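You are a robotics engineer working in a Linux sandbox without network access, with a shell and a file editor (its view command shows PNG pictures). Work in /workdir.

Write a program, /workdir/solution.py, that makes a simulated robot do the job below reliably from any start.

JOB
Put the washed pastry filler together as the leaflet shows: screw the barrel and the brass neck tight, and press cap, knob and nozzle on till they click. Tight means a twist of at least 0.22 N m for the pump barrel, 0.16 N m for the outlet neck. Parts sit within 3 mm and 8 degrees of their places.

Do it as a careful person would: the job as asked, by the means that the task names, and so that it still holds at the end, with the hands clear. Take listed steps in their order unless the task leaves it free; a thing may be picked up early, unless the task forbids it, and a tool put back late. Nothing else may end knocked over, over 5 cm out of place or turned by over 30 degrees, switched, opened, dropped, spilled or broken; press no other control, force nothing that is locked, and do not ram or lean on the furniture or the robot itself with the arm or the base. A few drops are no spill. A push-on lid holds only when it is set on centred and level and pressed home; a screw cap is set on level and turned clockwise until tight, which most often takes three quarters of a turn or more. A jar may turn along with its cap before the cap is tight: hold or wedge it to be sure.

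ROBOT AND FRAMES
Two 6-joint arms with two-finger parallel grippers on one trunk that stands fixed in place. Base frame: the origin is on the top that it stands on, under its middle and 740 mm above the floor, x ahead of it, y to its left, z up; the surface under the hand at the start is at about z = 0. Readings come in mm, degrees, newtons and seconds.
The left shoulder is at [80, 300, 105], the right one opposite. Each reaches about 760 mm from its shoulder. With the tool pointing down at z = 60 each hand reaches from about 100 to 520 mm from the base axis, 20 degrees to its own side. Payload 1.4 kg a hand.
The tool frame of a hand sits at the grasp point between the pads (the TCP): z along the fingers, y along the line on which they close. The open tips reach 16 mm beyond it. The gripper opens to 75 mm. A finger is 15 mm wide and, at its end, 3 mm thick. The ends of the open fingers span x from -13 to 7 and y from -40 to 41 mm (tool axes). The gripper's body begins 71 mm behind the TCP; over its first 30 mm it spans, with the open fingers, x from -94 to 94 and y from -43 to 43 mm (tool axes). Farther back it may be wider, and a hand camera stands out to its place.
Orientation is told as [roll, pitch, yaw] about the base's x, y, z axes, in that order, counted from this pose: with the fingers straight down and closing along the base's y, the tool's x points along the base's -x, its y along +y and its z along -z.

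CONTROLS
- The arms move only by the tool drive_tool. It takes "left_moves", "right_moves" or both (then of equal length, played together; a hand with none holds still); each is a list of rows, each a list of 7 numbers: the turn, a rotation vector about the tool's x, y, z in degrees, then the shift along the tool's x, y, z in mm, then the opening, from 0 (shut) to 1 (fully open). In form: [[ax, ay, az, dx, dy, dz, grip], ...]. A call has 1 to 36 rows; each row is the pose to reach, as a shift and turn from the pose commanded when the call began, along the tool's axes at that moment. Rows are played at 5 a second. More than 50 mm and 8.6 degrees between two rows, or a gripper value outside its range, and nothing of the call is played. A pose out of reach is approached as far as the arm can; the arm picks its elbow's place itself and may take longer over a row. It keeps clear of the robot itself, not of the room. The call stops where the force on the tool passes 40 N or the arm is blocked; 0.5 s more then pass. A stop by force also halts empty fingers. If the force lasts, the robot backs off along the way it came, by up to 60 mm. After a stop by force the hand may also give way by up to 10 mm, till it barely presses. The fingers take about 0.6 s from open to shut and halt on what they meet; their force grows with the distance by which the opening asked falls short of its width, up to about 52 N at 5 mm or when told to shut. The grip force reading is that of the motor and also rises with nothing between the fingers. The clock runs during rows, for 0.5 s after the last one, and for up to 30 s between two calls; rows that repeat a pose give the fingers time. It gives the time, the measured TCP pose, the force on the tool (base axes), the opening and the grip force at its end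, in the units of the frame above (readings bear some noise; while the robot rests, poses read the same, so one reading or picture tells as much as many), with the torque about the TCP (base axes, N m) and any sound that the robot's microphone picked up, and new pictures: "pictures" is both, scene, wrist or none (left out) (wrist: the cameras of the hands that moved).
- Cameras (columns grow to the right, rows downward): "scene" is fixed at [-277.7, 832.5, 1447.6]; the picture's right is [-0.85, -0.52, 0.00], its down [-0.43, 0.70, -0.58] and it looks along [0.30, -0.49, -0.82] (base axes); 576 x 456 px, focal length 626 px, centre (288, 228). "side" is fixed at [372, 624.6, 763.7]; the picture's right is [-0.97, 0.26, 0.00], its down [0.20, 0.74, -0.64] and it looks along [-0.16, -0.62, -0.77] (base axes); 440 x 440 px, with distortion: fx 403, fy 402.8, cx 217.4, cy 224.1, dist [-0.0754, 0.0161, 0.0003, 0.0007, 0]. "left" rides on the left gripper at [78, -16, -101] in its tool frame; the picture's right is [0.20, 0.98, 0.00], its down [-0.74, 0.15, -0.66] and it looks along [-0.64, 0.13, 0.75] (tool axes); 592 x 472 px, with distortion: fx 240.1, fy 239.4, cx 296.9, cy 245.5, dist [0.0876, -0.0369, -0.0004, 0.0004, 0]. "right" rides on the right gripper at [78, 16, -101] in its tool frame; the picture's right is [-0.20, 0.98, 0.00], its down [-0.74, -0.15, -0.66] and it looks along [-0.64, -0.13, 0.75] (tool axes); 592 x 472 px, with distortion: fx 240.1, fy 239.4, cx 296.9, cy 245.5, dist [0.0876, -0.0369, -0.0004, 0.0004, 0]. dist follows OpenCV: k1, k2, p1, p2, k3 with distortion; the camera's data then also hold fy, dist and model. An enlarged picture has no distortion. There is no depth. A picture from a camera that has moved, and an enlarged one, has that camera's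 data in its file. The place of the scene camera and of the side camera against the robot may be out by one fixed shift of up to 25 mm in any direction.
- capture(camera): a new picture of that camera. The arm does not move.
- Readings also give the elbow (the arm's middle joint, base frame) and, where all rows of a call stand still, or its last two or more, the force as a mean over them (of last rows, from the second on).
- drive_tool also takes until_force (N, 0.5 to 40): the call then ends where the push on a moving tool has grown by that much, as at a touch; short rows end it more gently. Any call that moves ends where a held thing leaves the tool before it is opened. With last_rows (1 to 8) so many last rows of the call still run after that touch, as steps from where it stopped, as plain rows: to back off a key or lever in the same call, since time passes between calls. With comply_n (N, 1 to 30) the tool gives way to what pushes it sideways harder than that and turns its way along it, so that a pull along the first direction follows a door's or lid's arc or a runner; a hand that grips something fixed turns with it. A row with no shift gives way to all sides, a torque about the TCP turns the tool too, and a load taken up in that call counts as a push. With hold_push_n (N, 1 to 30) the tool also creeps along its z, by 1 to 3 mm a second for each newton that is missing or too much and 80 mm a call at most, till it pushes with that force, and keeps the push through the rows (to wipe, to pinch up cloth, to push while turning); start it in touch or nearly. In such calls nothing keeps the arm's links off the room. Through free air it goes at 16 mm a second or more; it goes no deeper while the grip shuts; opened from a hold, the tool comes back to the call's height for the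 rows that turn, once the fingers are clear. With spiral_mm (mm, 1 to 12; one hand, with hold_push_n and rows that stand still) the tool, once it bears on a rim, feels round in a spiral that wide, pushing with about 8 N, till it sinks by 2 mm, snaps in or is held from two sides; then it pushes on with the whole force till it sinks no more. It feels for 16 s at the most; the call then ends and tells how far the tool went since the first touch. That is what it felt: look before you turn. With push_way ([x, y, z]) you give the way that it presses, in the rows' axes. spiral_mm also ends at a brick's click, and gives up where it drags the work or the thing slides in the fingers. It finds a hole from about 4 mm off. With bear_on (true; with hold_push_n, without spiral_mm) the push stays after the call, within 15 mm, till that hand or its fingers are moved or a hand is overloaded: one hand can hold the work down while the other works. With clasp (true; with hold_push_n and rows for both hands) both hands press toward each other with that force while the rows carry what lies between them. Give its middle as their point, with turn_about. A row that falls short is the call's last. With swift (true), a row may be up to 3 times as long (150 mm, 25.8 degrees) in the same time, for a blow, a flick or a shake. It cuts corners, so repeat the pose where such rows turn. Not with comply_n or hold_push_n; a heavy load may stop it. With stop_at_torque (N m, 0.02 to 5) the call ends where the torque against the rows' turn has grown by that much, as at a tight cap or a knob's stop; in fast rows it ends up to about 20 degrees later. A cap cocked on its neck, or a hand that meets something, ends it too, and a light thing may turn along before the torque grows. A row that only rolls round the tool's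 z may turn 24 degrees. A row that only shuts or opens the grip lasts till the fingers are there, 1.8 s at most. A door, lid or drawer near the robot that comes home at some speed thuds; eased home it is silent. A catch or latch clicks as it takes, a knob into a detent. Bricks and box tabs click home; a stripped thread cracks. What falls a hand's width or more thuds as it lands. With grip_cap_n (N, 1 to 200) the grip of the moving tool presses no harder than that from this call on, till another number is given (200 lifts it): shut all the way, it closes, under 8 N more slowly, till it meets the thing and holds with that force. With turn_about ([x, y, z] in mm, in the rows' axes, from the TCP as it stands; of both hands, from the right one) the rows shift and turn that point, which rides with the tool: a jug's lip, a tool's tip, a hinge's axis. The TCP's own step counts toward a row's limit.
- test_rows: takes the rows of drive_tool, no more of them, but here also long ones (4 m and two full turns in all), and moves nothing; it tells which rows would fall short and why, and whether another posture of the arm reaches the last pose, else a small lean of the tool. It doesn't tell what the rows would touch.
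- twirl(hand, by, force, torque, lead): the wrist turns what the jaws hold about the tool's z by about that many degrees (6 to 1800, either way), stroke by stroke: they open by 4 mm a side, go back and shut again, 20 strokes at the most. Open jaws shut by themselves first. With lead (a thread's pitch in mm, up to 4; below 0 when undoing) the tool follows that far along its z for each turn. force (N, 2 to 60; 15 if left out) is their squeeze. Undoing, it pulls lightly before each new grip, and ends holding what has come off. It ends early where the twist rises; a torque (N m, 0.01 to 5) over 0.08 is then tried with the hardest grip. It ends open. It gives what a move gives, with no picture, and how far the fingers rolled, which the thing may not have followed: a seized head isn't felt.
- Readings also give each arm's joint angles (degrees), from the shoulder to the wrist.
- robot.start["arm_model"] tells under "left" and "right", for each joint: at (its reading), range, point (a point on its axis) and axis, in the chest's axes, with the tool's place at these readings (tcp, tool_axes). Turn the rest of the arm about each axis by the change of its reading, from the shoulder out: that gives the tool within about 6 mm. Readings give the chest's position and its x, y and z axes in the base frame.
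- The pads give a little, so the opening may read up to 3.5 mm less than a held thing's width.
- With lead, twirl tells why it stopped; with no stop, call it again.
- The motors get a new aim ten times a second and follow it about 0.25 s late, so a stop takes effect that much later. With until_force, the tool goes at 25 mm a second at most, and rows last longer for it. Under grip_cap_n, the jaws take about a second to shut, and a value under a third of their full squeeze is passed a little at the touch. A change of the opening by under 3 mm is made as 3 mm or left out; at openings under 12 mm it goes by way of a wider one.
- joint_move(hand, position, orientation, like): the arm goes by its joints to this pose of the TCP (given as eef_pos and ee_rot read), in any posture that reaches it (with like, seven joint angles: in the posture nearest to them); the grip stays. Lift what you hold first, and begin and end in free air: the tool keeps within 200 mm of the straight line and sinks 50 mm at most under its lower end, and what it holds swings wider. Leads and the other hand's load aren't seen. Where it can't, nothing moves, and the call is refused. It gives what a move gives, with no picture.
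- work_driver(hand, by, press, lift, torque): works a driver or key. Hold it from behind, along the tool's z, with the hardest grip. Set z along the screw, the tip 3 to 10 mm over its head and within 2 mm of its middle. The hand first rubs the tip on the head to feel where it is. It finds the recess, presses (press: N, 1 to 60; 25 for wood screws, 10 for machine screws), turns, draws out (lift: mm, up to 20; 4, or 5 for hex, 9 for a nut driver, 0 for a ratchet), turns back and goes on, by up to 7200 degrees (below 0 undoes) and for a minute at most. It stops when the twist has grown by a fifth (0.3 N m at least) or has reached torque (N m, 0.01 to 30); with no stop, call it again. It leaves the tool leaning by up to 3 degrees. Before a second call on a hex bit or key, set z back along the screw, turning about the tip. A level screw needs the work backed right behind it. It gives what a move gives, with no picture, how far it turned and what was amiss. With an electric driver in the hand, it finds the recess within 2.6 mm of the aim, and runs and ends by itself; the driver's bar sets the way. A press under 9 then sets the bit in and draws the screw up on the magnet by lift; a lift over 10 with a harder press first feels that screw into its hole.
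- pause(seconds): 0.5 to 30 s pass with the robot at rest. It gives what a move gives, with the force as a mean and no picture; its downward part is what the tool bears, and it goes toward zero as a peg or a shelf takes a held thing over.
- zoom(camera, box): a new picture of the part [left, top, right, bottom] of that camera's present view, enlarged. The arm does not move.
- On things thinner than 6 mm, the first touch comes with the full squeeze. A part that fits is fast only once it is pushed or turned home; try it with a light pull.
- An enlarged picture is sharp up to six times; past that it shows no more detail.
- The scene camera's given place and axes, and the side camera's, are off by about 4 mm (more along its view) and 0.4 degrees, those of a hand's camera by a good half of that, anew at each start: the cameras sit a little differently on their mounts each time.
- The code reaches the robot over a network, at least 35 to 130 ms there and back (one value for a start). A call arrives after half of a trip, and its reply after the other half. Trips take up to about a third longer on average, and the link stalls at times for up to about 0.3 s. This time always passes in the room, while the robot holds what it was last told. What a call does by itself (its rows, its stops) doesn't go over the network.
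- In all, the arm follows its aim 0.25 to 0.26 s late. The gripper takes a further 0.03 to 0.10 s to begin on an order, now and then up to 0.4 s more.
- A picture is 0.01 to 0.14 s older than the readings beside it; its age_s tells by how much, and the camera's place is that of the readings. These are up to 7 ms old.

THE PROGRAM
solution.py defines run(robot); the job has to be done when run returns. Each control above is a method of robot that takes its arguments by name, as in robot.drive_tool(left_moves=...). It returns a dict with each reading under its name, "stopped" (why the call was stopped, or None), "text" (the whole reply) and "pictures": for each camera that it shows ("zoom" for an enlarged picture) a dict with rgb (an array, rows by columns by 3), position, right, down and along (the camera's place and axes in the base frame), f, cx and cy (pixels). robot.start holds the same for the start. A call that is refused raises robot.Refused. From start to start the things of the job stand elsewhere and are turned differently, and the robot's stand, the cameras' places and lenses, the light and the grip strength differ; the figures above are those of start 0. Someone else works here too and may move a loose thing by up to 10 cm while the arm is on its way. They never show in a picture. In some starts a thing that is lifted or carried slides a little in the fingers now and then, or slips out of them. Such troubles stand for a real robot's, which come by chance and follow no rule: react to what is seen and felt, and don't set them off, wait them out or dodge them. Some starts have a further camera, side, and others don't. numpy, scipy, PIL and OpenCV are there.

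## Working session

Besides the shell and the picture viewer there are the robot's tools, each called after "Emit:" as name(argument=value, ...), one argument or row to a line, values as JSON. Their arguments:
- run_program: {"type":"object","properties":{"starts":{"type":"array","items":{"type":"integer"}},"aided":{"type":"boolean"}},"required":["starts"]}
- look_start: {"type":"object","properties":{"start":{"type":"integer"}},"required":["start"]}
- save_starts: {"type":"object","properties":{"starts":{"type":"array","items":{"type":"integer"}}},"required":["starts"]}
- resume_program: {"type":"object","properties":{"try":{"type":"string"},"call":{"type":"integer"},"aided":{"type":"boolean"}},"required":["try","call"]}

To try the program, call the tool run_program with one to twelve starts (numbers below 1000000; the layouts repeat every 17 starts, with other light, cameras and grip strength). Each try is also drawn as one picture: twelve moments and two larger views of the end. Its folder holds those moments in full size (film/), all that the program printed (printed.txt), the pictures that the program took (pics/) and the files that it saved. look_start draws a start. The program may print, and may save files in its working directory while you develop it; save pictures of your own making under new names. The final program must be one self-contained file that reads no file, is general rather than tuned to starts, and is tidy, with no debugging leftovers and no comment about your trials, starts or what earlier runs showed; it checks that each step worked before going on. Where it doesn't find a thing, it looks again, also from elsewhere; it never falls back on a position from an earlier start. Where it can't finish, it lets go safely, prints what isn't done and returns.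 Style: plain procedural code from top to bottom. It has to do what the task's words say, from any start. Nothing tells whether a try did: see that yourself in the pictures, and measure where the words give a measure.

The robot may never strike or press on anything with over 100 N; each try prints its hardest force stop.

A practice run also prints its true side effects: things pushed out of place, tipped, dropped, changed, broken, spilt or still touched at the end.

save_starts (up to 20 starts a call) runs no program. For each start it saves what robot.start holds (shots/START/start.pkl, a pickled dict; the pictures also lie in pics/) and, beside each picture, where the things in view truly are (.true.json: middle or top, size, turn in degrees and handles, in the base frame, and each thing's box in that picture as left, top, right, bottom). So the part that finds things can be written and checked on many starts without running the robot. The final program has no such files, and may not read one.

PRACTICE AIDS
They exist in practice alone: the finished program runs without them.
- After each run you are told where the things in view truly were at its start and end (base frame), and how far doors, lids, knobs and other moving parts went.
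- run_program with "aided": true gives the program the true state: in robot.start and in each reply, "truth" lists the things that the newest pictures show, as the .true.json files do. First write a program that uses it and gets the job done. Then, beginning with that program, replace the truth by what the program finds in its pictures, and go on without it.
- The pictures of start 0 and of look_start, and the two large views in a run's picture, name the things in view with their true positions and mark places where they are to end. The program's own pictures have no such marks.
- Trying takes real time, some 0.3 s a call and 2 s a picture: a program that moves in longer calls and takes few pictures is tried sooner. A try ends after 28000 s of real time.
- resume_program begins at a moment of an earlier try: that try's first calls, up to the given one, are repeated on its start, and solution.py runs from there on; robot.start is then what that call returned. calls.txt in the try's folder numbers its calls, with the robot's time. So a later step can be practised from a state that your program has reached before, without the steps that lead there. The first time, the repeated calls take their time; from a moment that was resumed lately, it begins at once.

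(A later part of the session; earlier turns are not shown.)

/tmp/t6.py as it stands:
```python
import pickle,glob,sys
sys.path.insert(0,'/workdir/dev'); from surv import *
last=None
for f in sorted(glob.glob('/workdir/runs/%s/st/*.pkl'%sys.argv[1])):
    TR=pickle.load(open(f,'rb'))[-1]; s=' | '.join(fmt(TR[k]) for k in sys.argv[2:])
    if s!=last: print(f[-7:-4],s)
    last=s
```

Emit:
run_program(
  starts=[83,84,87,93,94,95,96,97,98,99],
  aided=true,
)

```text
start 83: the program ran to its end; ended at 1328 s after 762 calls; force stops 0; side effects: none; picture: runs/036_start83/film.png
truly, at the start (base frame, mm): valve ball middle [253.0, 195.0, 27.0], turned -89.0 degrees; valve ball middle [252.0, 245.0, 27.0], turned -89.0 degrees; valve cage middle [309.0, 418.0, 23.0], turned -26.0 degrees; hopper middle [422.0, 198.0, 56.0], turned -98.0 degrees; hopper cover middle [324.0, 311.0, 27.0], turned -89.0 degrees; gasket middle [313.0, 206.0, 23.0], turned -89.0 degrees; piston middle [432.0, -313.0, 70.0], turned 162.0 degrees; drip collar middle [154.0, -360.0, 7.0], turned 13.0 degrees; pump barrel middle [441.0, -178.0, 31.0], turned -150.0 degrees; barrel cap middle [161.0, -255.0, 8.0], turned -100.0 degrees; plunger knob middle [352.0, -321.0, 25.0], turned 74.0 degrees; outlet neck middle [260.0, -211.0, 27.0], turned 92.0 degrees; nozzle middle [319.0, -133.0, 16.0], turned 87.0 degrees; hopper board middle [337.0, 267.0, 12.0], turned -89.0 degrees; pump board middle [340.0, -255.0, 11.0], turned -90.0 degrees; pastry filler base middle [345.0, 15.0, 25.0], turned -90.0 degrees
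truly, at the end (base frame, mm): valve ball middle [345.0, -69.0, 27.0], turned -99.0 degrees; valve ball middle [345.0, 93.0, 27.0], turned -88.0 degrees; valve cage middle [345.0, 93.0, 44.0], turned -40.0 degrees; hopper middle [345.0, 93.0, 83.0], turned -120.0 degrees; hopper cover middle [344.0, 94.0, 135.0], turned -122.0 degrees; gasket middle [345.0, 2.0, 37.0], turned 29.0 degrees; piston middle [345.0, 3.0, 96.0], turned -149.0 degrees; drip collar middle [344.0, -69.0, 79.0], turned 17.0 degrees; pump barrel middle [345.0, 3.0, 76.0], turned -154.0 degrees; barrel cap middle [345.0, 3.0, 112.0], turned -136.0 degrees; plunger knob middle [345.0, 3.0, 154.0], turned 119.0 degrees; outlet neck middle [345.0, -69.0, 62.0], turned -50.0 degrees; nozzle middle [345.0, -69.0, 100.0], turned -144.0 degrees; hopper board middle [337.0, 267.0, 12.0], turned -89.0 degrees; pump board middle [340.0, -255.0, 11.0], turned -90.0 degrees
The pastry filler is assembled.

start 84: the program ran to its end; ended at 1367 s after 772 calls; force stops 0; side effects: none; picture: runs/036_start84/film.png
truly, at the start (base frame, mm): valve ball middle [264.0, 32.0, 27.0], turned -91.0 degrees; valve ball middle [265.0, 82.0, 27.0], turned -91.0 degrees; valve cage middle [192.0, 123.0, 23.0], turned -2.0 degrees; hopper middle [440.0, 105.0, 56.0], turned 177.0 degrees; hopper cover middle [339.0, 146.0, 27.0], turned -91.0 degrees; gasket middle [324.0, 41.0, 23.0], turned -91.0 degrees; piston middle [399.0, -467.0, 70.0], turned -47.0 degrees; drip collar middle [99.0, -581.0, 7.0], turned -38.0 degrees; pump barrel middle [362.0, -334.0, 20.0], turned 90.0 degrees; barrel cap middle [169.0, -480.0, 8.0], turned 136.0 degrees; plunger knob middle [300.0,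 -404.0, 25.0], turned -100.0 degrees; outlet neck middle [351.0, -551.0, 27.0], turned 129.0 degrees; nozzle middle [453.0, -453.0, 22.0], turned 70.0 degrees; pastry filler base middle [345.0, -185.0, 25.0], turned -90.0 degrees; pump board middle [352.0, -477.0, 11.0], turned -93.0 degrees; filler leaflet middle [602.0, -186.0, 133.0], turned -91.0 degrees
truly, at the end (base frame, mm): valve ball middle [345.0, -269.0, 27.0], turned -161.0 degrees; valve ball middle [345.0, -107.0, 27.0], turned -109.0 degrees; valve cage middle [346.0, -107.0, 44.0], turned 23.0 degrees; hopper middle [345.0, -107.0, 83.0], turned 124.0 degrees; hopper cover middle [345.0, -106.0, 135.0], turned -120.0 degrees; gasket middle [345.0, -198.0, 36.0], turned -117.0 degrees; piston middle [345.0, -197.0, 96.0], turned -7.0 degrees; drip collar middle [344.0, -269.0, 79.0], turned -132.0 degrees; pump barrel middle [345.0, -197.0, 76.0], turned 26.0 degrees; barrel cap middle [345.0, -197.0, 112.0], turned -172.0 degrees; plunger knob middle [345.0, -197.0, 154.0], turned -57.0 degrees; outlet neck middle [345.0, -269.0, 62.0], turned -131.0 degrees; nozzle middle [345.0, -269.0, 100.0], turned -139.0 degrees; pump board middle [352.0, -477.0, 11.0], turned -93.0 degrees
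The pastry filler is assembled.

start 87: the program ran to its end; ended at 1579 s after 871 calls; force stops 0; side effects: none; picture: runs/036_start87/film.png
truly, at the start (base frame, mm): valve ball middle [263.0, 108.0, 27.0], turned -91.0 degrees; valve ball middle [264.0, 158.0, 27.0], turned -91.0 degrees; valve cage middle [151.0, 272.0, 10.0], turned 98.0 degrees; hopper middle [444.0, 200.0, 56.0], turned 71.0 degrees; hopper cover middle [338.0, 222.0, 27.0], turned -91.0 degrees; gasket middle [323.0, 117.0, 23.0], turned -91.0 degrees; piston middle [401.0, -179.0, 19.0], turned 179.0 degrees; drip collar middle [132.0, -458.0, 7.0], turned 159.0 degrees; pump barrel middle [456.0, -307.0, 32.0], turned 148.0 degrees; barrel cap middle [187.0, -353.0, 8.0], turned -173.0 degrees; plunger knob middle [370.0, -315.0, 25.0], turned -156.0 degrees; outlet neck middle [236.0, -214.0, 15.0], turned 94.0 degrees; nozzle middle [446.0, -407.0, 21.0], turned -48.0 degrees; pump board middle [340.0, -355.0, 11.0], turned -90.0 degrees; hopper board middle [349.0, 177.0, 12.0], turned -91.0 degrees; pastry filler base middle [345.0, -85.0, 25.0], turned -90.0 degrees
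truly, at the end (base frame, mm): valve ball middle [345.0, -169.0, 27.0], turned -107.0 degrees; valve ball middle [345.0, -7.0, 27.0], turned -118.0 degrees; valve cage middle [344.0, -7.0, 44.0], turned -23.0 degrees; hopper middle [345.0, -7.0, 83.0], turned 37.0 degrees; hopper cover middle [345.0, -6.0, 135.0], turned -124.0 degrees; gasket middle [346.0, -98.0, 36.0], turned 96.0 degrees; piston middle [345.0, -97.0, 96.0], turned -90.0 degrees; drip collar middle [345.0, -170.0, 79.0], turned 123.0 degrees; pump barrel middle [345.0, -97.0, 76.0], turned -148.0 degrees; barrel cap middle [345.0, -97.0, 112.0], turned 123.0 degrees; plunger knob middle [345.0, -97.0, 154.0], turned -126.0 degrees; outlet neck middle [345.0, -169.0, 62.0], turned 23.0 degrees; nozzle middle [345.0, -169.0, 100.0], turned -75.0 degrees; pump board middle [340.0, -355.0, 11.0], turned -90.0 degrees; hopper board middle [349.0, 177.0, 12.0], turned -91.0 degrees
The pastry filler is assembled.

start 93: the program ran to its end; ended at 1265 s after 743 calls; force stops 0; side effects: none; picture: runs/036_start93/film.png
truly, at the start (base frame, mm): valve ball middle [243.0, 219.0, 27.0], turned -98.0 degrees; valve ball middle [250.0, 269.0, 27.0], turned -98.0 degrees; valve cage middle [159.0, 245.0, 23.0], turned 59.0 degrees; hopper middle [437.0, 306.0, 56.0], turned -114.0 degrees; hopper cover middle [331.0, 323.0, 27.0], turned -98.0 degrees; gasket middle [304.0, 221.0, 23.0], turned -98.0 degrees; piston middle [381.0, -308.0, 70.0], turned -46.0 degrees; drip collar middle [220.0, -363.0, 15.0], turned 140.0 degrees; pump barrel middle [435.0, -158.0, 31.0], turned -135.0 degrees; barrel cap middle [255.0, -250.0, 20.0], turned 90.0 degrees; plunger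 knob middle [160.0, -187.0, 13.0], turned 14.0 degrees; outlet neck middle [302.0, -182.0, 28.0], turned 8.0 degrees; nozzle middle [343.0, -140.0, 10.0], turned -23.0 degrees; hopper board middle [337.0, 277.0, 12.0], turned -98.0 degrees; pump board middle [340.0, -255.0, 11.0], turned -90.0 degrees; pastry filler base middle [345.0, 15.0, 25.0], turned -90.0 degrees
truly, at the end (base frame, mm): valve ball middle [345.0, -69.0, 27.0], turned -169.0 degrees; hopper middle [345.0, 94.0, 83.0], turned -141.0 degrees; hopper cover middle [345.0, 94.0, 135.0], turned -144.0 degrees; gasket middle [344.0, 2.0, 37.0], turned -122.0 degrees; piston middle [345.0, 3.0, 96.0], turned 2.0 degrees; drip collar middle [345.0, -69.0, 79.0], turned 14.0 degrees; pump barrel middle [345.0, 3.0, 76.0], turned -145.0 degrees; barrel cap middle [345.0, 3.0, 112.0], turned 164.0 degrees; plunger knob middle [345.0, 3.0, 154.0], turned 31.0 degrees; outlet neck middle [345.0, -69.0, 62.0], turned -88.0 degrees; nozzle middle [345.0, -69.0, 100.0], turned -140.0 degrees; pump board middle [340.0, -256.0, 11.0], turned -90.0 degrees; hopper board middle [337.0, 277.0, 12.0], turned -98.0 degrees
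The knob slipped out of the fingers; looking for it.
The pastry filler is assembled.

start 94: the program ran to its end; ended at 1212 s after 709 calls; force stops 0; side effects: none; picture: runs/036_start94/film.png
truly, at the start (base frame, mm): valve ball middle [255.0, 160.0, 27.0], turned -90.0 degrees; valve ball middle [255.0, 210.0, 27.0], turned -90.0 degrees; valve cage middle [194.0, 250.0, 23.0], turned 111.0 degrees; hopper middle [410.0, 195.0, 56.0], turned -90.0 degrees; hopper cover middle [437.0, 306.0, 27.0], turned -111.0 degrees; gasket middle [315.0, 170.0, 23.0], turned -90.0 degrees; piston middle [478.0, -110.0, 10.0], turned 172.0 degrees; drip collar middle [262.0, -413.0, 18.0], turned -180.0 degrees; pump barrel middle [450.0, -317.0, 32.0], turned 165.0 degrees; barrel cap middle [236.0, -343.0, 20.0], turned 0.0 degrees; plunger knob middle [359.0, -383.0, 25.0], turned 136.0 degrees; outlet neck middle [423.0, -383.0, 27.0], turned -73.0 degrees; nozzle middle [256.0, -216.0, 21.0], turned 74.0 degrees; pump board middle [340.0, -305.0, 11.0], turned -90.0 degrees; hopper board middle [340.0, 230.0, 12.0], turned -90.0 degrees; pastry filler base middle [345.0, -35.0, 25.0], turned -90.0 degrees
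truly, at the end (base frame, mm): valve ball middle [345.0, -119.0, 27.0], turned -125.0 degrees; valve ball middle [345.0, 43.0, 27.0], turned -106.0 degrees; valve cage middle [345.0, 43.0, 44.0], turned 145.0 degrees; hopper middle [345.0, 43.0, 83.0], turned -118.0 degrees; hopper cover middle [345.0, 44.0, 135.0], turned -149.0 degrees; gasket middle [345.0, -48.0, 36.0], turned -94.0 degrees; piston middle [345.0, -47.0, 96.0], turned 4.0 degrees; drip collar middle [345.0, -119.0, 79.0], turned -8.0 degrees; pump barrel middle [345.0, -47.0, 76.0], turned -162.0 degrees; barrel cap middle [345.0, -47.0, 112.0], turned 98.0 degrees; plunger knob middle [345.0, -47.0, 154.0], turned -173.0 degrees; outlet neck middle [345.0, -119.0, 62.0], turned -109.0 degrees; nozzle middle [345.0, -119.0, 100.0], turned -110.0 degrees; pump board middle [340.0, -305.0, 11.0], turned -90.0 degrees; hopper board middle [340.0, 230.0, 12.0], turned -90.0 degrees
The pastry filler is assembled.

start 95: the program ran to its end; ended at 703 s after 384 calls; force stops 0; side effects: none; picture: runs/036_start95/film.png
truly, at the start (base frame, mm): valve ball middle [268.0, 306.0, 27.0], turned -89.0 degrees; valve ball middle [268.0, 356.0, 27.0], turned -89.0 degrees; valve cage middle [203.0, 499.0, 10.0], turned -117.0 degrees; hopper middle [423.0, 342.0, 56.0], turned -89.0 degrees; hopper cover middle [429.0, 445.0, 27.0], turned 20.0 degrees; gasket middle [328.0, 317.0, 23.0], turned -89.0 degrees; piston middle [299.0, -118.0, 70.0], turned 55.0 degrees; drip collar middle [289.0, -244.0, 19.0], turned -96.0 degrees; pump barrel middle [410.0, -105.0, 50.0], turned 90.0 degrees; barrel cap middle [163.0, -166.0, 8.0], turned -100.0 degrees; plunger knob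 middle [259.0, -54.0, 25.0], turned -105.0 degrees; outlet neck middle [353.0, -164.0, 28.0], turned 125.0 degrees; nozzle middle [439.0, -30.0, 9.0], turned 97.0 degrees; hopper board middle [353.0, 377.0, 12.0], turned -89.0 degrees; pump board middle [340.0, -155.0, 11.0], turned -90.0 degrees; pastry filler base middle [345.0, 115.0, 25.0], turned -90.0 degrees
truly, at the end (base frame, mm): valve ball middle [345.0, 31.0, 27.0], turned -116.0 degrees; valve ball middle [345.0, 193.0, 27.0], turned -153.0 degrees; valve cage middle [346.0, 193.0, 44.0], turned 153.0 degrees; hopper middle [423.0, 342.0, 56.0], turned -89.0 degrees; hopper cover middle [429.0, 445.0, 27.0], turned 20.0 degrees; gasket middle [345.0, 102.0, 37.0], turned -50.0 degrees; piston middle [299.0, -118.0, 70.0], turned 55.0 degrees; drip collar middle [289.0, -244.0, 19.0], turned -96.0 degrees; pump barrel middle [731.0, -182.0, 19.0], turned -180.0 degrees; barrel cap middle [163.0, -166.0, 8.0], turned -100.0 degrees; plunger knob middle [259.0, -54.0, 25.0], turned -105.0 degrees; outlet neck middle [356.0, -169.0, 27.0], turned -54.0 degrees; nozzle middle [439.0, -30.0, 9.0], turned 97.0 degrees; hopper board middle [353.0, 377.0, 12.0], turned -89.0 degrees
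The barrel slipped out of the fingers; looking for it.
Not fitted: barrel, neck, piston, cap, knob, nozzle, collar, hopper, cover

start 96: the program ran to its end; ended at 593 s after 339 calls; force stops 0; side effects: filler base was pushed out of place; picture: runs/036_start96/film.png
truly, at the start (base frame, mm): valve ball middle [255.0, 210.0, 27.0], turned -90.0 degrees; valve ball middle [255.0, 260.0, 27.0], turned -90.0 degrees; valve cage middle [289.0, 443.0, 10.0], turned -14.0 degrees; hopper middle [410.0, 245.0, 56.0], turned -90.0 degrees; hopper cover middle [391.0, 363.0, 27.0], turned -81.0 degrees; gasket middle [315.0, 220.0, 23.0], turned -90.0 degrees; piston middle [400.0, -334.0, 70.0], turned 127.0 degrees; drip collar middle [162.0, -356.0, 7.0], turned -130.0 degrees; pump barrel middle [333.0, -312.0, 32.0], turned -116.0 degrees; barrel cap middle [255.0, -250.0, 20.0], turned 90.0 degrees; plunger knob middle [354.0, -170.0, 25.0], turned -135.0 degrees; outlet neck middle [223.0, -128.0, 16.0], turned 157.0 degrees; nozzle middle [454.0, -256.0, 21.0], turned 60.0 degrees; hopper board middle [340.0, 280.0, 12.0], turned -90.0 degrees; pump board middle [340.0, -255.0, 11.0], turned -90.0 degrees; pastry filler base middle [345.0, 15.0, 25.0], turned -90.0 degrees
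truly, at the end (base frame, mm): valve ball middle [359.0, -105.0, 27.0], turned -156.0 degrees; valve ball middle [405.0, 50.0, 27.0], turned -161.0 degrees; valve cage middle [231.0, -75.0, 10.0], turned -34.0 degrees; hopper middle [410.0, 245.0, 56.0], turned -90.0 degrees; hopper cover middle [391.0, 363.0, 27.0], turned -81.0 degrees; gasket middle [315.0, 220.0, 23.0], turned -90.0 degrees; piston middle [398.0, -341.0, 70.0], turned 126.0 degrees; drip collar middle [162.0, -356.0, 7.0], turned -130.0 degrees; pump barrel middle [333.0, -315.0, 32.0], turned -118.0 degrees; barrel cap middle [255.0, -254.0, 20.0], turned 89.0 degrees; plunger knob middle [356.0, -177.0, 25.0], turned -137.0 degrees; outlet neck middle [223.0, -128.0, 16.0], turned 157.0 degrees; nozzle middle [454.0, -264.0, 21.0], turned 59.0 degrees; hopper board middle [340.0, 280.0, 12.0], turned -90.0 degrees; pump board middle [340.0, -262.0, 11.0], turned -92.0 degrees
The cage slipped out of the fingers; looking for it.
Not fitted: cage, gasket, barrel, neck, piston, cap, knob, nozzle, collar, hopper, cover

start 97: the program ran to its end; ended at 1236 s after 717 calls; force stops 0; side effects: none; picture: runs/036_start97/film.png
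truly, at the start (base frame, mm): valve ball middle [234.0, 415.0, 27.0], turned -93.0 degrees; valve ball middle [236.0, 465.0, 27.0], turned -93.0 degrees; valve cage middle [246.0, 558.0, 35.0], turned 163.0 degrees; hopper middle [418.0, 409.0, 56.0], turned -121.0 degrees; hopper cover middle [401.0, 552.0, 27.0], turned -42.0 degrees; gasket middle [294.0, 422.0, 23.0], turned -93.0 degrees; piston middle [416.0, 132.0, 10.0], turned 174.0 degrees; drip collar middle [123.0, -142.0, 7.0], turned 163.0 degrees; pump barrel middle [409.0, -130.0, 31.0], turned 48.0 degrees; barrel cap middle [169.0, -60.0, 8.0], turned -85.0 degrees; plunger knob middle [261.0, 45.0, 25.0], turned -103.0 degrees; outlet neck middle [320.0, -117.0, 27.0], turned -14.0 degrees; nozzle middle [232.0, -36.0, 25.0], turned 138.0 degrees; pastry filler base middle [345.0, 215.0, 25.0], turned -90.0 degrees; filler leaflet middle [601.0, 236.0, 133.0], turned -88.0 degrees; hopper board middle [322.0, 480.0, 12.0], turned -93.0 degrees
truly, at the end (base frame, mm): valve ball middle [345.0, 131.0, 27.0], turned -142.0 degrees; valve ball middle [345.0, 293.0, 27.0], turned -54.0 degrees; valve cage middle [345.0, 293.0, 44.0], turned 177.0 degrees; hopper middle [344.0, 292.0, 83.0], turned -142.0 degrees; hopper cover middle [344.0, 292.0, 135.0], turned -84.0 degrees; gasket middle [345.0, 202.0, 36.0], turned -159.0 degrees; piston middle [345.0, 202.0, 96.0], turned 139.0 degrees; drip collar middle [345.0, 131.0, 79.0], turned -177.0 degrees; pump barrel middle [345.0, 203.0, 76.0], turned -165.0 degrees; barrel cap middle [345.0, 203.0, 112.0], turned -34.0 degrees; plunger knob middle [345.0, 202.0, 154.0], turned -80.0 degrees; outlet neck middle [345.0, 131.0, 62.0], turned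 -116.0 degrees; nozzle middle [345.0, 131.0, 100.0], turned -128.0 degrees; hopper board middle [322.0, 480.0, 12.0], turned -93.0 degrees; pastry filler base middle [345.0, 215.0, 25.0], turned -90.0 degrees
The pastry filler is assembled.

start 98: the program ran to its end; ended at 1536 s after 940 calls; force stops 0; side effects: none; picture: runs/036_start98/film.png
truly, at the start (base frame, mm): valve ball middle [173.0, -25.0, 27.0], turned -45.0 degrees; valve ball middle [138.0, 11.0, 27.0], turned -45.0 degrees; valve cage middle [39.0, 118.0, 23.0], turned 40.0 degrees; hopper middle [234.0, 169.0, 56.0], turned -85.0 degrees; hopper cover middle [144.0, 108.0, 27.0], turned -45.0 degrees; gasket middle [209.0, 25.0, 23.0], turned -45.0 degrees; piston middle [643.0, -326.0, 70.0], turned 25.0 degrees; drip collar middle [420.0, -465.0, 7.0], turned 115.0 degrees; pump barrel middle [572.0, -152.0, 32.0], turned -42.0 degrees; barrel cap middle [554.0, -395.0, 20.0], turned 138.0 degrees; plunger knob middle [458.0, -272.0, 25.0], turned -127.0 degrees; outlet neck middle [502.0, -172.0, 15.0], turned 115.0 degrees; nozzle middle [620.0, -240.0, 21.0], turned 72.0 degrees; pump board middle [562.0, -293.0, 11.0], turned -45.0 degrees; pastry filler base middle [375.0, -99.0, 25.0], turned -45.0 degrees; hopper board middle [184.0, 85.0, 12.0], turned -45.0 degrees
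truly, at the end (base frame, mm): hopper middle [319.0, -44.0, 83.0], turned -147.0 degrees; hopper cover middle [319.0, -44.0, 135.0], turned -72.0 degrees; gasket middle [384.0, -108.0, 37.0], turned -146.0 degrees; piston middle [383.0, -108.0, 96.0], turned 52.0 degrees; drip collar middle [433.0, -158.0, 79.0], turned 142.0 degrees; pump barrel middle [383.0, -108.0, 76.0], turned -94.0 degrees; barrel cap middle [383.0, -108.0, 112.0], turned 176.0 degrees; plunger knob middle [383.0, -108.0, 154.0], turned -93.0 degrees; outlet neck middle [434.0, -159.0, 62.0], turned -103.0 degrees; nozzle middle [434.0, -159.0, 100.0], turned -116.0 degrees
The pastry filler is assembled.

start 99: the program ran to its end; ended at 1330 s after 760 calls; force stops 0; side effects: none; picture: runs/036_start99/film.png
truly, at the start (base frame, mm): valve ball middle [167.0, -25.0, 27.0], turned -44.0 degrees; valve ball middle [131.0, 10.0, 27.0], turned -44.0 degrees; valve cage middle [21.0, 96.0, 23.0], turned -15.0 degrees; hopper middle [192.0, 208.0, 56.0], turned -163.0 degrees; hopper cover middle [136.0, 108.0, 27.0], turned -44.0 degrees; gasket middle [202.0, 25.0, 23.0], turned -44.0 degrees; piston middle [621.0, -301.0, 70.0], turned 5.0 degrees; drip collar middle [460.0, -553.0, 7.0], turned -168.0 degrees; pump barrel middle [578.0, -142.0, 31.0], turned 119.0 degrees; barrel cap middle [438.0, -415.0, 8.0], turned -95.0 degrees; plunger knob middle [407.0, -350.0, 16.0], turned 137.0 degrees; outlet neck middle [505.0, -219.0, 27.0], turned 48.0 degrees; nozzle middle [569.0, -272.0, 21.0], turned 84.0 degrees; pump board middle [562.0, -293.0, 11.0], turned -45.0 degrees; pastry filler base middle [375.0, -99.0, 25.0], turned -45.0 degrees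; hopper board middle [176.0, 85.0, 12.0], turned -44.0 degrees
truly, at the end (base frame, mm): valve cage middle [320.0, -44.0, 44.0], turned -165.0 degrees; hopper middle [319.0, -44.0, 83.0], turned 132.0 degrees; hopper cover middle [319.0, -44.0, 135.0], turned -79.0 degrees; gasket middle [382.0, -109.0, 37.0], turned -88.0 degrees; piston middle [382.0, -108.0, 96.0], turned 35.0 degrees; drip collar middle [434.0, -159.0, 79.0], turned 9.0 degrees; pump barrel middle [383.0, -108.0, 76.0], turned -174.0 degrees; barrel cap middle [383.0, -108.0, 112.0], turned -50.0 degrees; plunger knob middle [382.0, -108.0, 154.0], turned -96.0 degrees; outlet neck middle [434.0, -159.0, 62.0], turned -67.0 degrees; nozzle middle [434.0, -159.0, 100.0], turned -115.0 degrees
The pastry filler is assembled.
```

```bash
cd /workdir; grep -n "DONE gasket" -A200 runs/036_start95/log.txt | grep -v "reach\|slid?" | sed 's/|[0-9]*\]/]/; s/^[0-9]*-//' | cut -c1-150 | head -50;  python3 /tmp/t6.py 036_start95 barrel neck
```

```text
170:[241] DONE gasket
[241] == CP 241 barrel 
[246] ribs 3.08
[246] inspect barrel [404.4 -100.2 48.2] 0.56 [ 0.6  0.7 -1.8] tilt 0/0
[246] plan barrel right lean -30 G [-2.4 0.0 52.1] first 6.89 last 9.58 onward 9.58 0
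[249]   see barrel (0.55 1 0.40 [-0.12 0.55 -0.57 -0.19 0.22 0.02]) 1 [-0.   0.7 -0.9] tilt 1/0
[252]   see barrel (0.57 0.99 0.26 [0.14 0.18 0.03 -0.02 0.02 0.01]) 1 [-0.1  0.7 -0.9] tilt 0/0
[255]   close barrel [0.35 0.34 0.05 -0.29 0.12 -0.17]
[256]   gap 39.70 40
[258]   see barrel (0.55 1 0.71 [0.2 -0.4 1.3 -0.5 0.5 0.1]) 2 [-0.3  1.5 -0.5] tilt 2/1
[259] STOP drive_tool stopped in row 5 (right hand): the held thing left the tool; the commanded pose is now the measured one
[259] SLIPPED
[259] == CP 259 barrel 
[263] inspect barrel [403.0 -86.5 49.5] 0 None
[277] search barrel 0 170 6 [ 731 -182   19] yaw -180 tilt 90
[303] search barrel 140 400 12 [ 731 -182   19] yaw -180 tilt 90
[307] inspect barrel [334.2 -498.4 21.6] 0 None
[311] inspect barrel [334.2 -498.4 21.6] 0 None
[315] inspect barrel [334.2 -498.4 21.6] 0 None
[333] search barrel 370 2000 8 [ 731 -182   19] yaw -180 tilt 90
[338] inspect barrel [-100.3 598.3 22.1] 0 None
[342] inspect barrel [-101.5 597.4 20.2] 0 None
[346] inspect barrel [-101.5 597.4 20.2] 0 None
[371] search barrel 0 400 12 [ 731 -182   19] yaw -180 tilt 90
[375] inspect barrel [485.4 -514.1 23.9] 0 None
[379] inspect barrel [485.4 -514.1 23.9] 0 None
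[383] inspect barrel [485.4 -514.1 23.9] 0 None
[384] END 9
003 [ 410 -105   50] yaw 90 tilt 0 | [ 353 -164   28] yaw 125 tilt 90
258 [ 407 -107   89] yaw 90 tilt 1 | [ 353 -164   28] yaw 125 tilt 90
261 [ 731 -182   19] yaw -180 tilt 90 | [ 356 -169   27] yaw -54 tilt 90
```

```bash
cd /workdir; grep -n "DONE ball 2" -A200 runs/036_start96/log.txt | grep -v "reach\|slid?" | sed 's/|[0-9]*\]/]/; s/^[0-9]*-//' | cut -c1-150 | head -90;  python3 /tmp/t6.py 036_start96 base cage
```

```text
79:[138] DONE ball 2
[138] == CP 138 cage 
[143] inspect cage [299.7 443.9 9.7] 0.69 [-1.9  1.  -1.8] tilt 104/103
[143] plan cage left lean -114 G [-9.6 0.0 3.6] first 16.92 last inf onward 51.50 48
[146]   see cage (0.60 1 1.47 [-0.3 -1.5 1.2 -0.2 0.9 0.3]) 0 [-2.4  1.7 -1.2] tilt 104/103
[151]   see cage (0.53 1 0.59 [0.25 -0.28 0.11 -0.49 -0.13 -0.41]) 0 [-2.5  1.6 -1.2] tilt 104/103
[155]   close cage [-0.0 0.4 1.3 -0.2 -0.1 -0.0]
[156]   gap 21.40 24.00
[158]   see cage (0.57 0.82 0.44 [0.0 0.5 -0.2 -0.4 -0.3 -1.0]) 0 [-1.7  2.6 -0.8] tilt 104/103
[158]   set down [190.0 42.8 14.1] 0 52.47
[161]   see cage (0.49 0.81 2.36 [-0.1 0.6 -0.3 2.3 0.8 -0.3]) 2 [ 0.6 -0.5  0.6] tilt 100/100
[165] == CP 165 cage 
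[169] inspect cage [190.0 20.0 10.9] 0.74 [ 0.8  1.  -0. ] tilt 104/103
[169] plan cage right lean 58 G [12.6 0.0 41.1] first 22.19 last 19.24 onward 19.24 0
[173]   see cage (0.67 1 1.10 [-0.1 1.8 -0.0 1.7 1.2 0.9]) 2 [ 0.6  0.1 -0.5] tilt 102/103
[179]   see cage (0.67 1 0.41 [-0.14 -0.12 -0.22 -0.26 -0.17 0.23]) 2 [ 0.6  0.1 -0.6] tilt 103/103
[186]   close cage [1.7 2.3 -0.7 -0.5 0.2 0.2]
[187]   gap 12.90 13
[189]   see cage (0.34 0.45 2.29 [-0.5 -0.4 -0.9 -3.3 -0.1 -0.8]) 2 [ 4.  -1.8 -0.2] tilt 101/99
[193]   see cage (0.30 0.45 0.40 [-0.01 0.20 0.12 -0.36 -0.07 -0.21]) 2 [ 0.6 -0.6  4.5] tilt 1/1
[193]   over seat [1.2 0.6 -0.6 -0.9 0.1 -0.2]
[195]   see cage (0.26 0.45 0.31 [0.06 0.11 0.41 -0.09 0.07 -0.00]) 2 [ 0.8 -0.8  4.2] tilt 1/1
[195]   see cage (0.30 0.51 0.34 [0.0 -1.1 0.6 -4.1 -0.4 -0.6]) 2 [ 0.8 -1.4  4.7] tilt 5/1
[195]   over seat [0.6 -2.5 2.7 -5.0 -0.5 -0.7]
[199] == CP 199 cage held 165
[201]   see cage (0.32 0.50 1.88 [-0.1 0.4 -1.6 1.3 0.0 -0.9]) 2 [ 0.4 -0.4  3.4] tilt 1/1
[201]   depth -3.28 [-2.4 -6.8 8.0] [0.12 -0.11 -0.12 -0.01 0.49 0.00]
[203]   see cage (0.33 0.50 0.39 [0.06 -0.10 -0.54 0.21 -0.04 -0.57]) 2 [ 0.2 -0.8  2.6] tilt 2/0
[203]   depth -2.53 [-0.4 1.7 12.9] [0.15 -0.09 -0.21 -0.18 0.58 -0.03]
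[205]   see cage (0.33 0.50 0.15 [0.01 -0.19 -0.13 -0.03 -0.04 -0.36]) 2 [ 0.9 -0.3  2.6] tilt 1/2
[205]   depth -2.55 [-0.4 -0.1 7.8] [0.14 -0.03 -0.19 0.07 0.38 -0.02]
[210]   see cage (0.32 0.51 0.07 [-0.03 -0.03 -0.15 0.05 0.01 -0.22]) 2 [ 0.2 -0.5  2.3] tilt 0/2
[210]   over seat [1.5 2.1 -1.8 0.4 -0.3 0.1]
[214] == CP 214 cage held 165
[216]   see cage (0.35 0.45 0.14 [-0.06 0.02 -0.16 0.09 0.21 -0.21]) 2 [ 0.2 -0.6  2.2] tilt 1/1
[216]   depth -1.06 [-2.2 1.0 5.4] [0.10 -0.14 0.02 0.18 0.11 0.06]
[217] SLIPPED
[220]   base? 0.04
[220]   see cage (0.01 0.49 0.08 [-0.17 -0.36 -0.50 -0.07 0.05 -0.78]) 0 [-627.8   36.9 -219.9] tilt 0/91
[222]   base? 0.03
[222]   see cage (0.01 0.59 0.06 [0.14 -0.19 0.13 -0.04 -0.00 -0.06]) 1 [-626.8   37.2 -219.9] tilt 0/91
[224]   base? 0.10
[224]   see cage (0.04 0.37 0.15 [-0.15 0.44 0.83 0.00 0.03 -0.19]) 0 [-626.8   37.2 -219.9] tilt 0/91
[224] LOOSE
[226]   base? 0.04
[228]   base? 0.05
[228] inspect cage [355.6 93.3 44.0] 0 None
[228] == CP 228 cage 
[230] pin left base 0.67
[230] base again [396.8 -22.1 0.0] [-0.3 -1.0 0.0] [383 -25  25] yaw -107 tilt 0
[234] inspect cage [355.6 93.3 44.0] 0 None
[248] search cage 0 170 7 [ 187 -539  264] yaw 167 tilt 91
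[250]   base? 0.43
[273] search cage 140 400 12 [ 593 -144  218] yaw -115 tilt 35
[299] search cage 370 2000 12 [ 183 -559  183] yaw 165 tilt 37
[303] inspect cage [-55.9 -511.2 22.3] 0 None
[327]   base? 0.55
[334] STOP drive_tool stopped in row 12 (right hand): the held thing left the tool; the commanded pose is now the measured one
[334] HEARD thud
[336]   base? 0.65
[338] search cage 0 400 16 [231 -75  10] yaw -34 tilt 103
[339] END 11
003 [345  15  25] yaw -90 tilt 0 | [289 443  10] yaw -14 tilt 103
158 [345  15  25] yaw -90 tilt 0 | [289 444  54] yaw -14 tilt 103
161 [345  15  25] yaw -90 tilt 0 | [180  23  53] yaw -176 tilt 100
167 [345  15  25] yaw -90 tilt 0 | [179  21  10] yaw -176 tilt 103
189 [345  15  25] yaw -90 tilt 0 | [177  30  57] yaw -177 tilt 99
193 [345  15  25] yaw -90 tilt 0 | [345  95  88] yaw -131 tilt 1
195 [345  15  25] yaw -90 tilt 0 | [347  94  75] yaw -131 tilt 1
201 [345  15  25] yaw -90 tilt 0 | [348  94  73] yaw -131 tilt 1
203 [345  15  25] yaw -90 tilt 0 | [348  94  73] yaw -131 tilt 0
205 [345  15  25] yaw -90 tilt 0 | [347  99  73] yaw -131 tilt 2
210 [345  15  25] yaw -90 tilt 0 | [344  95  73] yaw -130 tilt 2
216 [345  15  25] yaw -90 tilt 0 | [346  93  72] yaw -130 tilt 1
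220 [383 -25  25] yaw -107 tilt 0 | [ 187 -540  264] yaw 154 tilt 91
222 [383 -25  25] yaw -107 tilt 0 | [ 187 -539  264] yaw 155 tilt 91
224 [383 -25  25] yaw -107 tilt 0 | [ 187 -539  264] yaw 157 tilt 91
226 [383 -25  25] yaw -107 tilt 0 | [ 187 -539  264] yaw 158 tilt 91
228 [383 -25  25] yaw -107 tilt 0 | [ 187 -539  264] yaw 159 tilt 91
230 [383 -25  25] yaw -107 tilt 0 | [ 187 -539  264] yaw 160 tilt 91
232 [383 -25  25] yaw -107 tilt 0 | [ 187 -539  264] yaw 161 tilt 91
234 [383 -25  25] yaw -107 tilt 0 | [ 187 -539  264] yaw 162 tilt 91
238 [383 -25  25] yaw -107 tilt 0 | [ 187 -539  264] yaw 163 tilt 91
242 [383 -25  25] yaw -107 tilt 0 | [ 187 -539  264] yaw 164 tilt 91
244 [383 -25  25] yaw -107 tilt 0 | [ 187 -539  264] yaw 165 tilt 91
246 [383 -25  25] yaw -107 tilt 0 | [ 187 -539  264] yaw 167 tilt 91
250 [383 -25  25] yaw -107 tilt 0 | [ 187 -539  264] yaw 168 tilt 91
254 [383 -25  25] yaw -107 tilt 0 | [ 187 -539  264] yaw 169 tilt 91
256 [383 -25  25] yaw -107 tilt 0 | [ 187 -539  264] yaw 171 tilt 91
259 [383 -25  25] yaw -107 tilt 0 | [ 373 -236  177] yaw -101 tilt 37
261 [383 -25  25] yaw -107 tilt 0 | [ 112 -132  152] yaw -57 tilt 40
263 [383 -25  25] yaw -107 tilt 0 | [ 351 -310  181] yaw -120 tilt 25
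265 [383 -25  25] yaw -107 tilt 0 | [ 592 -144  217] yaw -115 tilt 35
267 [383 -25  25] yaw -107 tilt 0 | [544 -50 199] yaw -105 tilt 80
269 [383 -25  25] yaw -107 tilt 0 | [  54 -115  152] yaw -14 tilt 43
271 [383 -25  25] yaw -107 tilt 0 | [508 -88 150] yaw -97 tilt 14
273 [383 -25  25] yaw -107 tilt 0 | [ 593 -144  218] yaw -115 tilt 35
276 [383 -25  25] yaw -107 tilt 0 | [ 185 -539  265] yaw 163 tilt 92
278 [383 -25  25] yaw -107 tilt 0 | [ 184 -539  265] yaw 163 tilt 92
282 [383 -25  25] yaw -107 tilt 0 | [ 184 -539  264] yaw 162 tilt 92
290 [383 -25  25] yaw -107 tilt 0 | [ 184 -539  264] yaw 161 tilt 92
293 [383 -25  25] yaw -107 tilt 0 | [ 280 -546  175] yaw -157 tilt 32
295 [383 -25  25] yaw -107 tilt 0 | [ 488 -409  186] yaw -142 tilt 28
297 [383 -25  25] yaw -107 tilt 0 | [   0 -494  154] yaw 154 tilt 39
299 [383 -25  25] yaw -107 tilt 0 | [ 183 -559  183] yaw 165 tilt 37
301 [383 -25  25] yaw -107 tilt 0 | [ -84 -526   86] yaw -123 tilt 56
303 [383 -25  25] yaw -107 tilt 0 | [ -60 -538   82] yaw -107 tilt 64
306 [383 -25  25] yaw -107 tilt 0 | [ 182 -538  266] yaw 166 tilt 91
308 [383 -25  25] yaw -107 tilt 0 | [ 183 -538  267] yaw 165 tilt 91
316 [383 -25  25] yaw -107 tilt 0 | [ 183 -538  267] yaw 164 tilt 91
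318 [383 -25  25] yaw -107 tilt 0 | [ 183 -538  267] yaw 163 tilt 91
323 [383 -25  25] yaw -107 tilt 0 | [ 371 -235  176] yaw -100 tilt 38
325 [383 -25  25] yaw -107 tilt 0 | [ 393 -141  179] yaw -105 tilt 46
327 [383 -25  25] yaw -107 tilt 0 | [ 111 -120  151] yaw 1 tilt 50
329 [383 -25  25] yaw -107 tilt 0 | [ 590 -156  222] yaw -116 tilt 36
331 [383 -25  25] yaw -107 tilt 0 | [555 -61 203] yaw -115 tilt 57
333 [383 -25  25] yaw -107 tilt 0 | [427   3 181] yaw -85 tilt 73
336 [383 -25  25] yaw -107 tilt 0 | [231 -75  10] yaw -34 tilt 103
```

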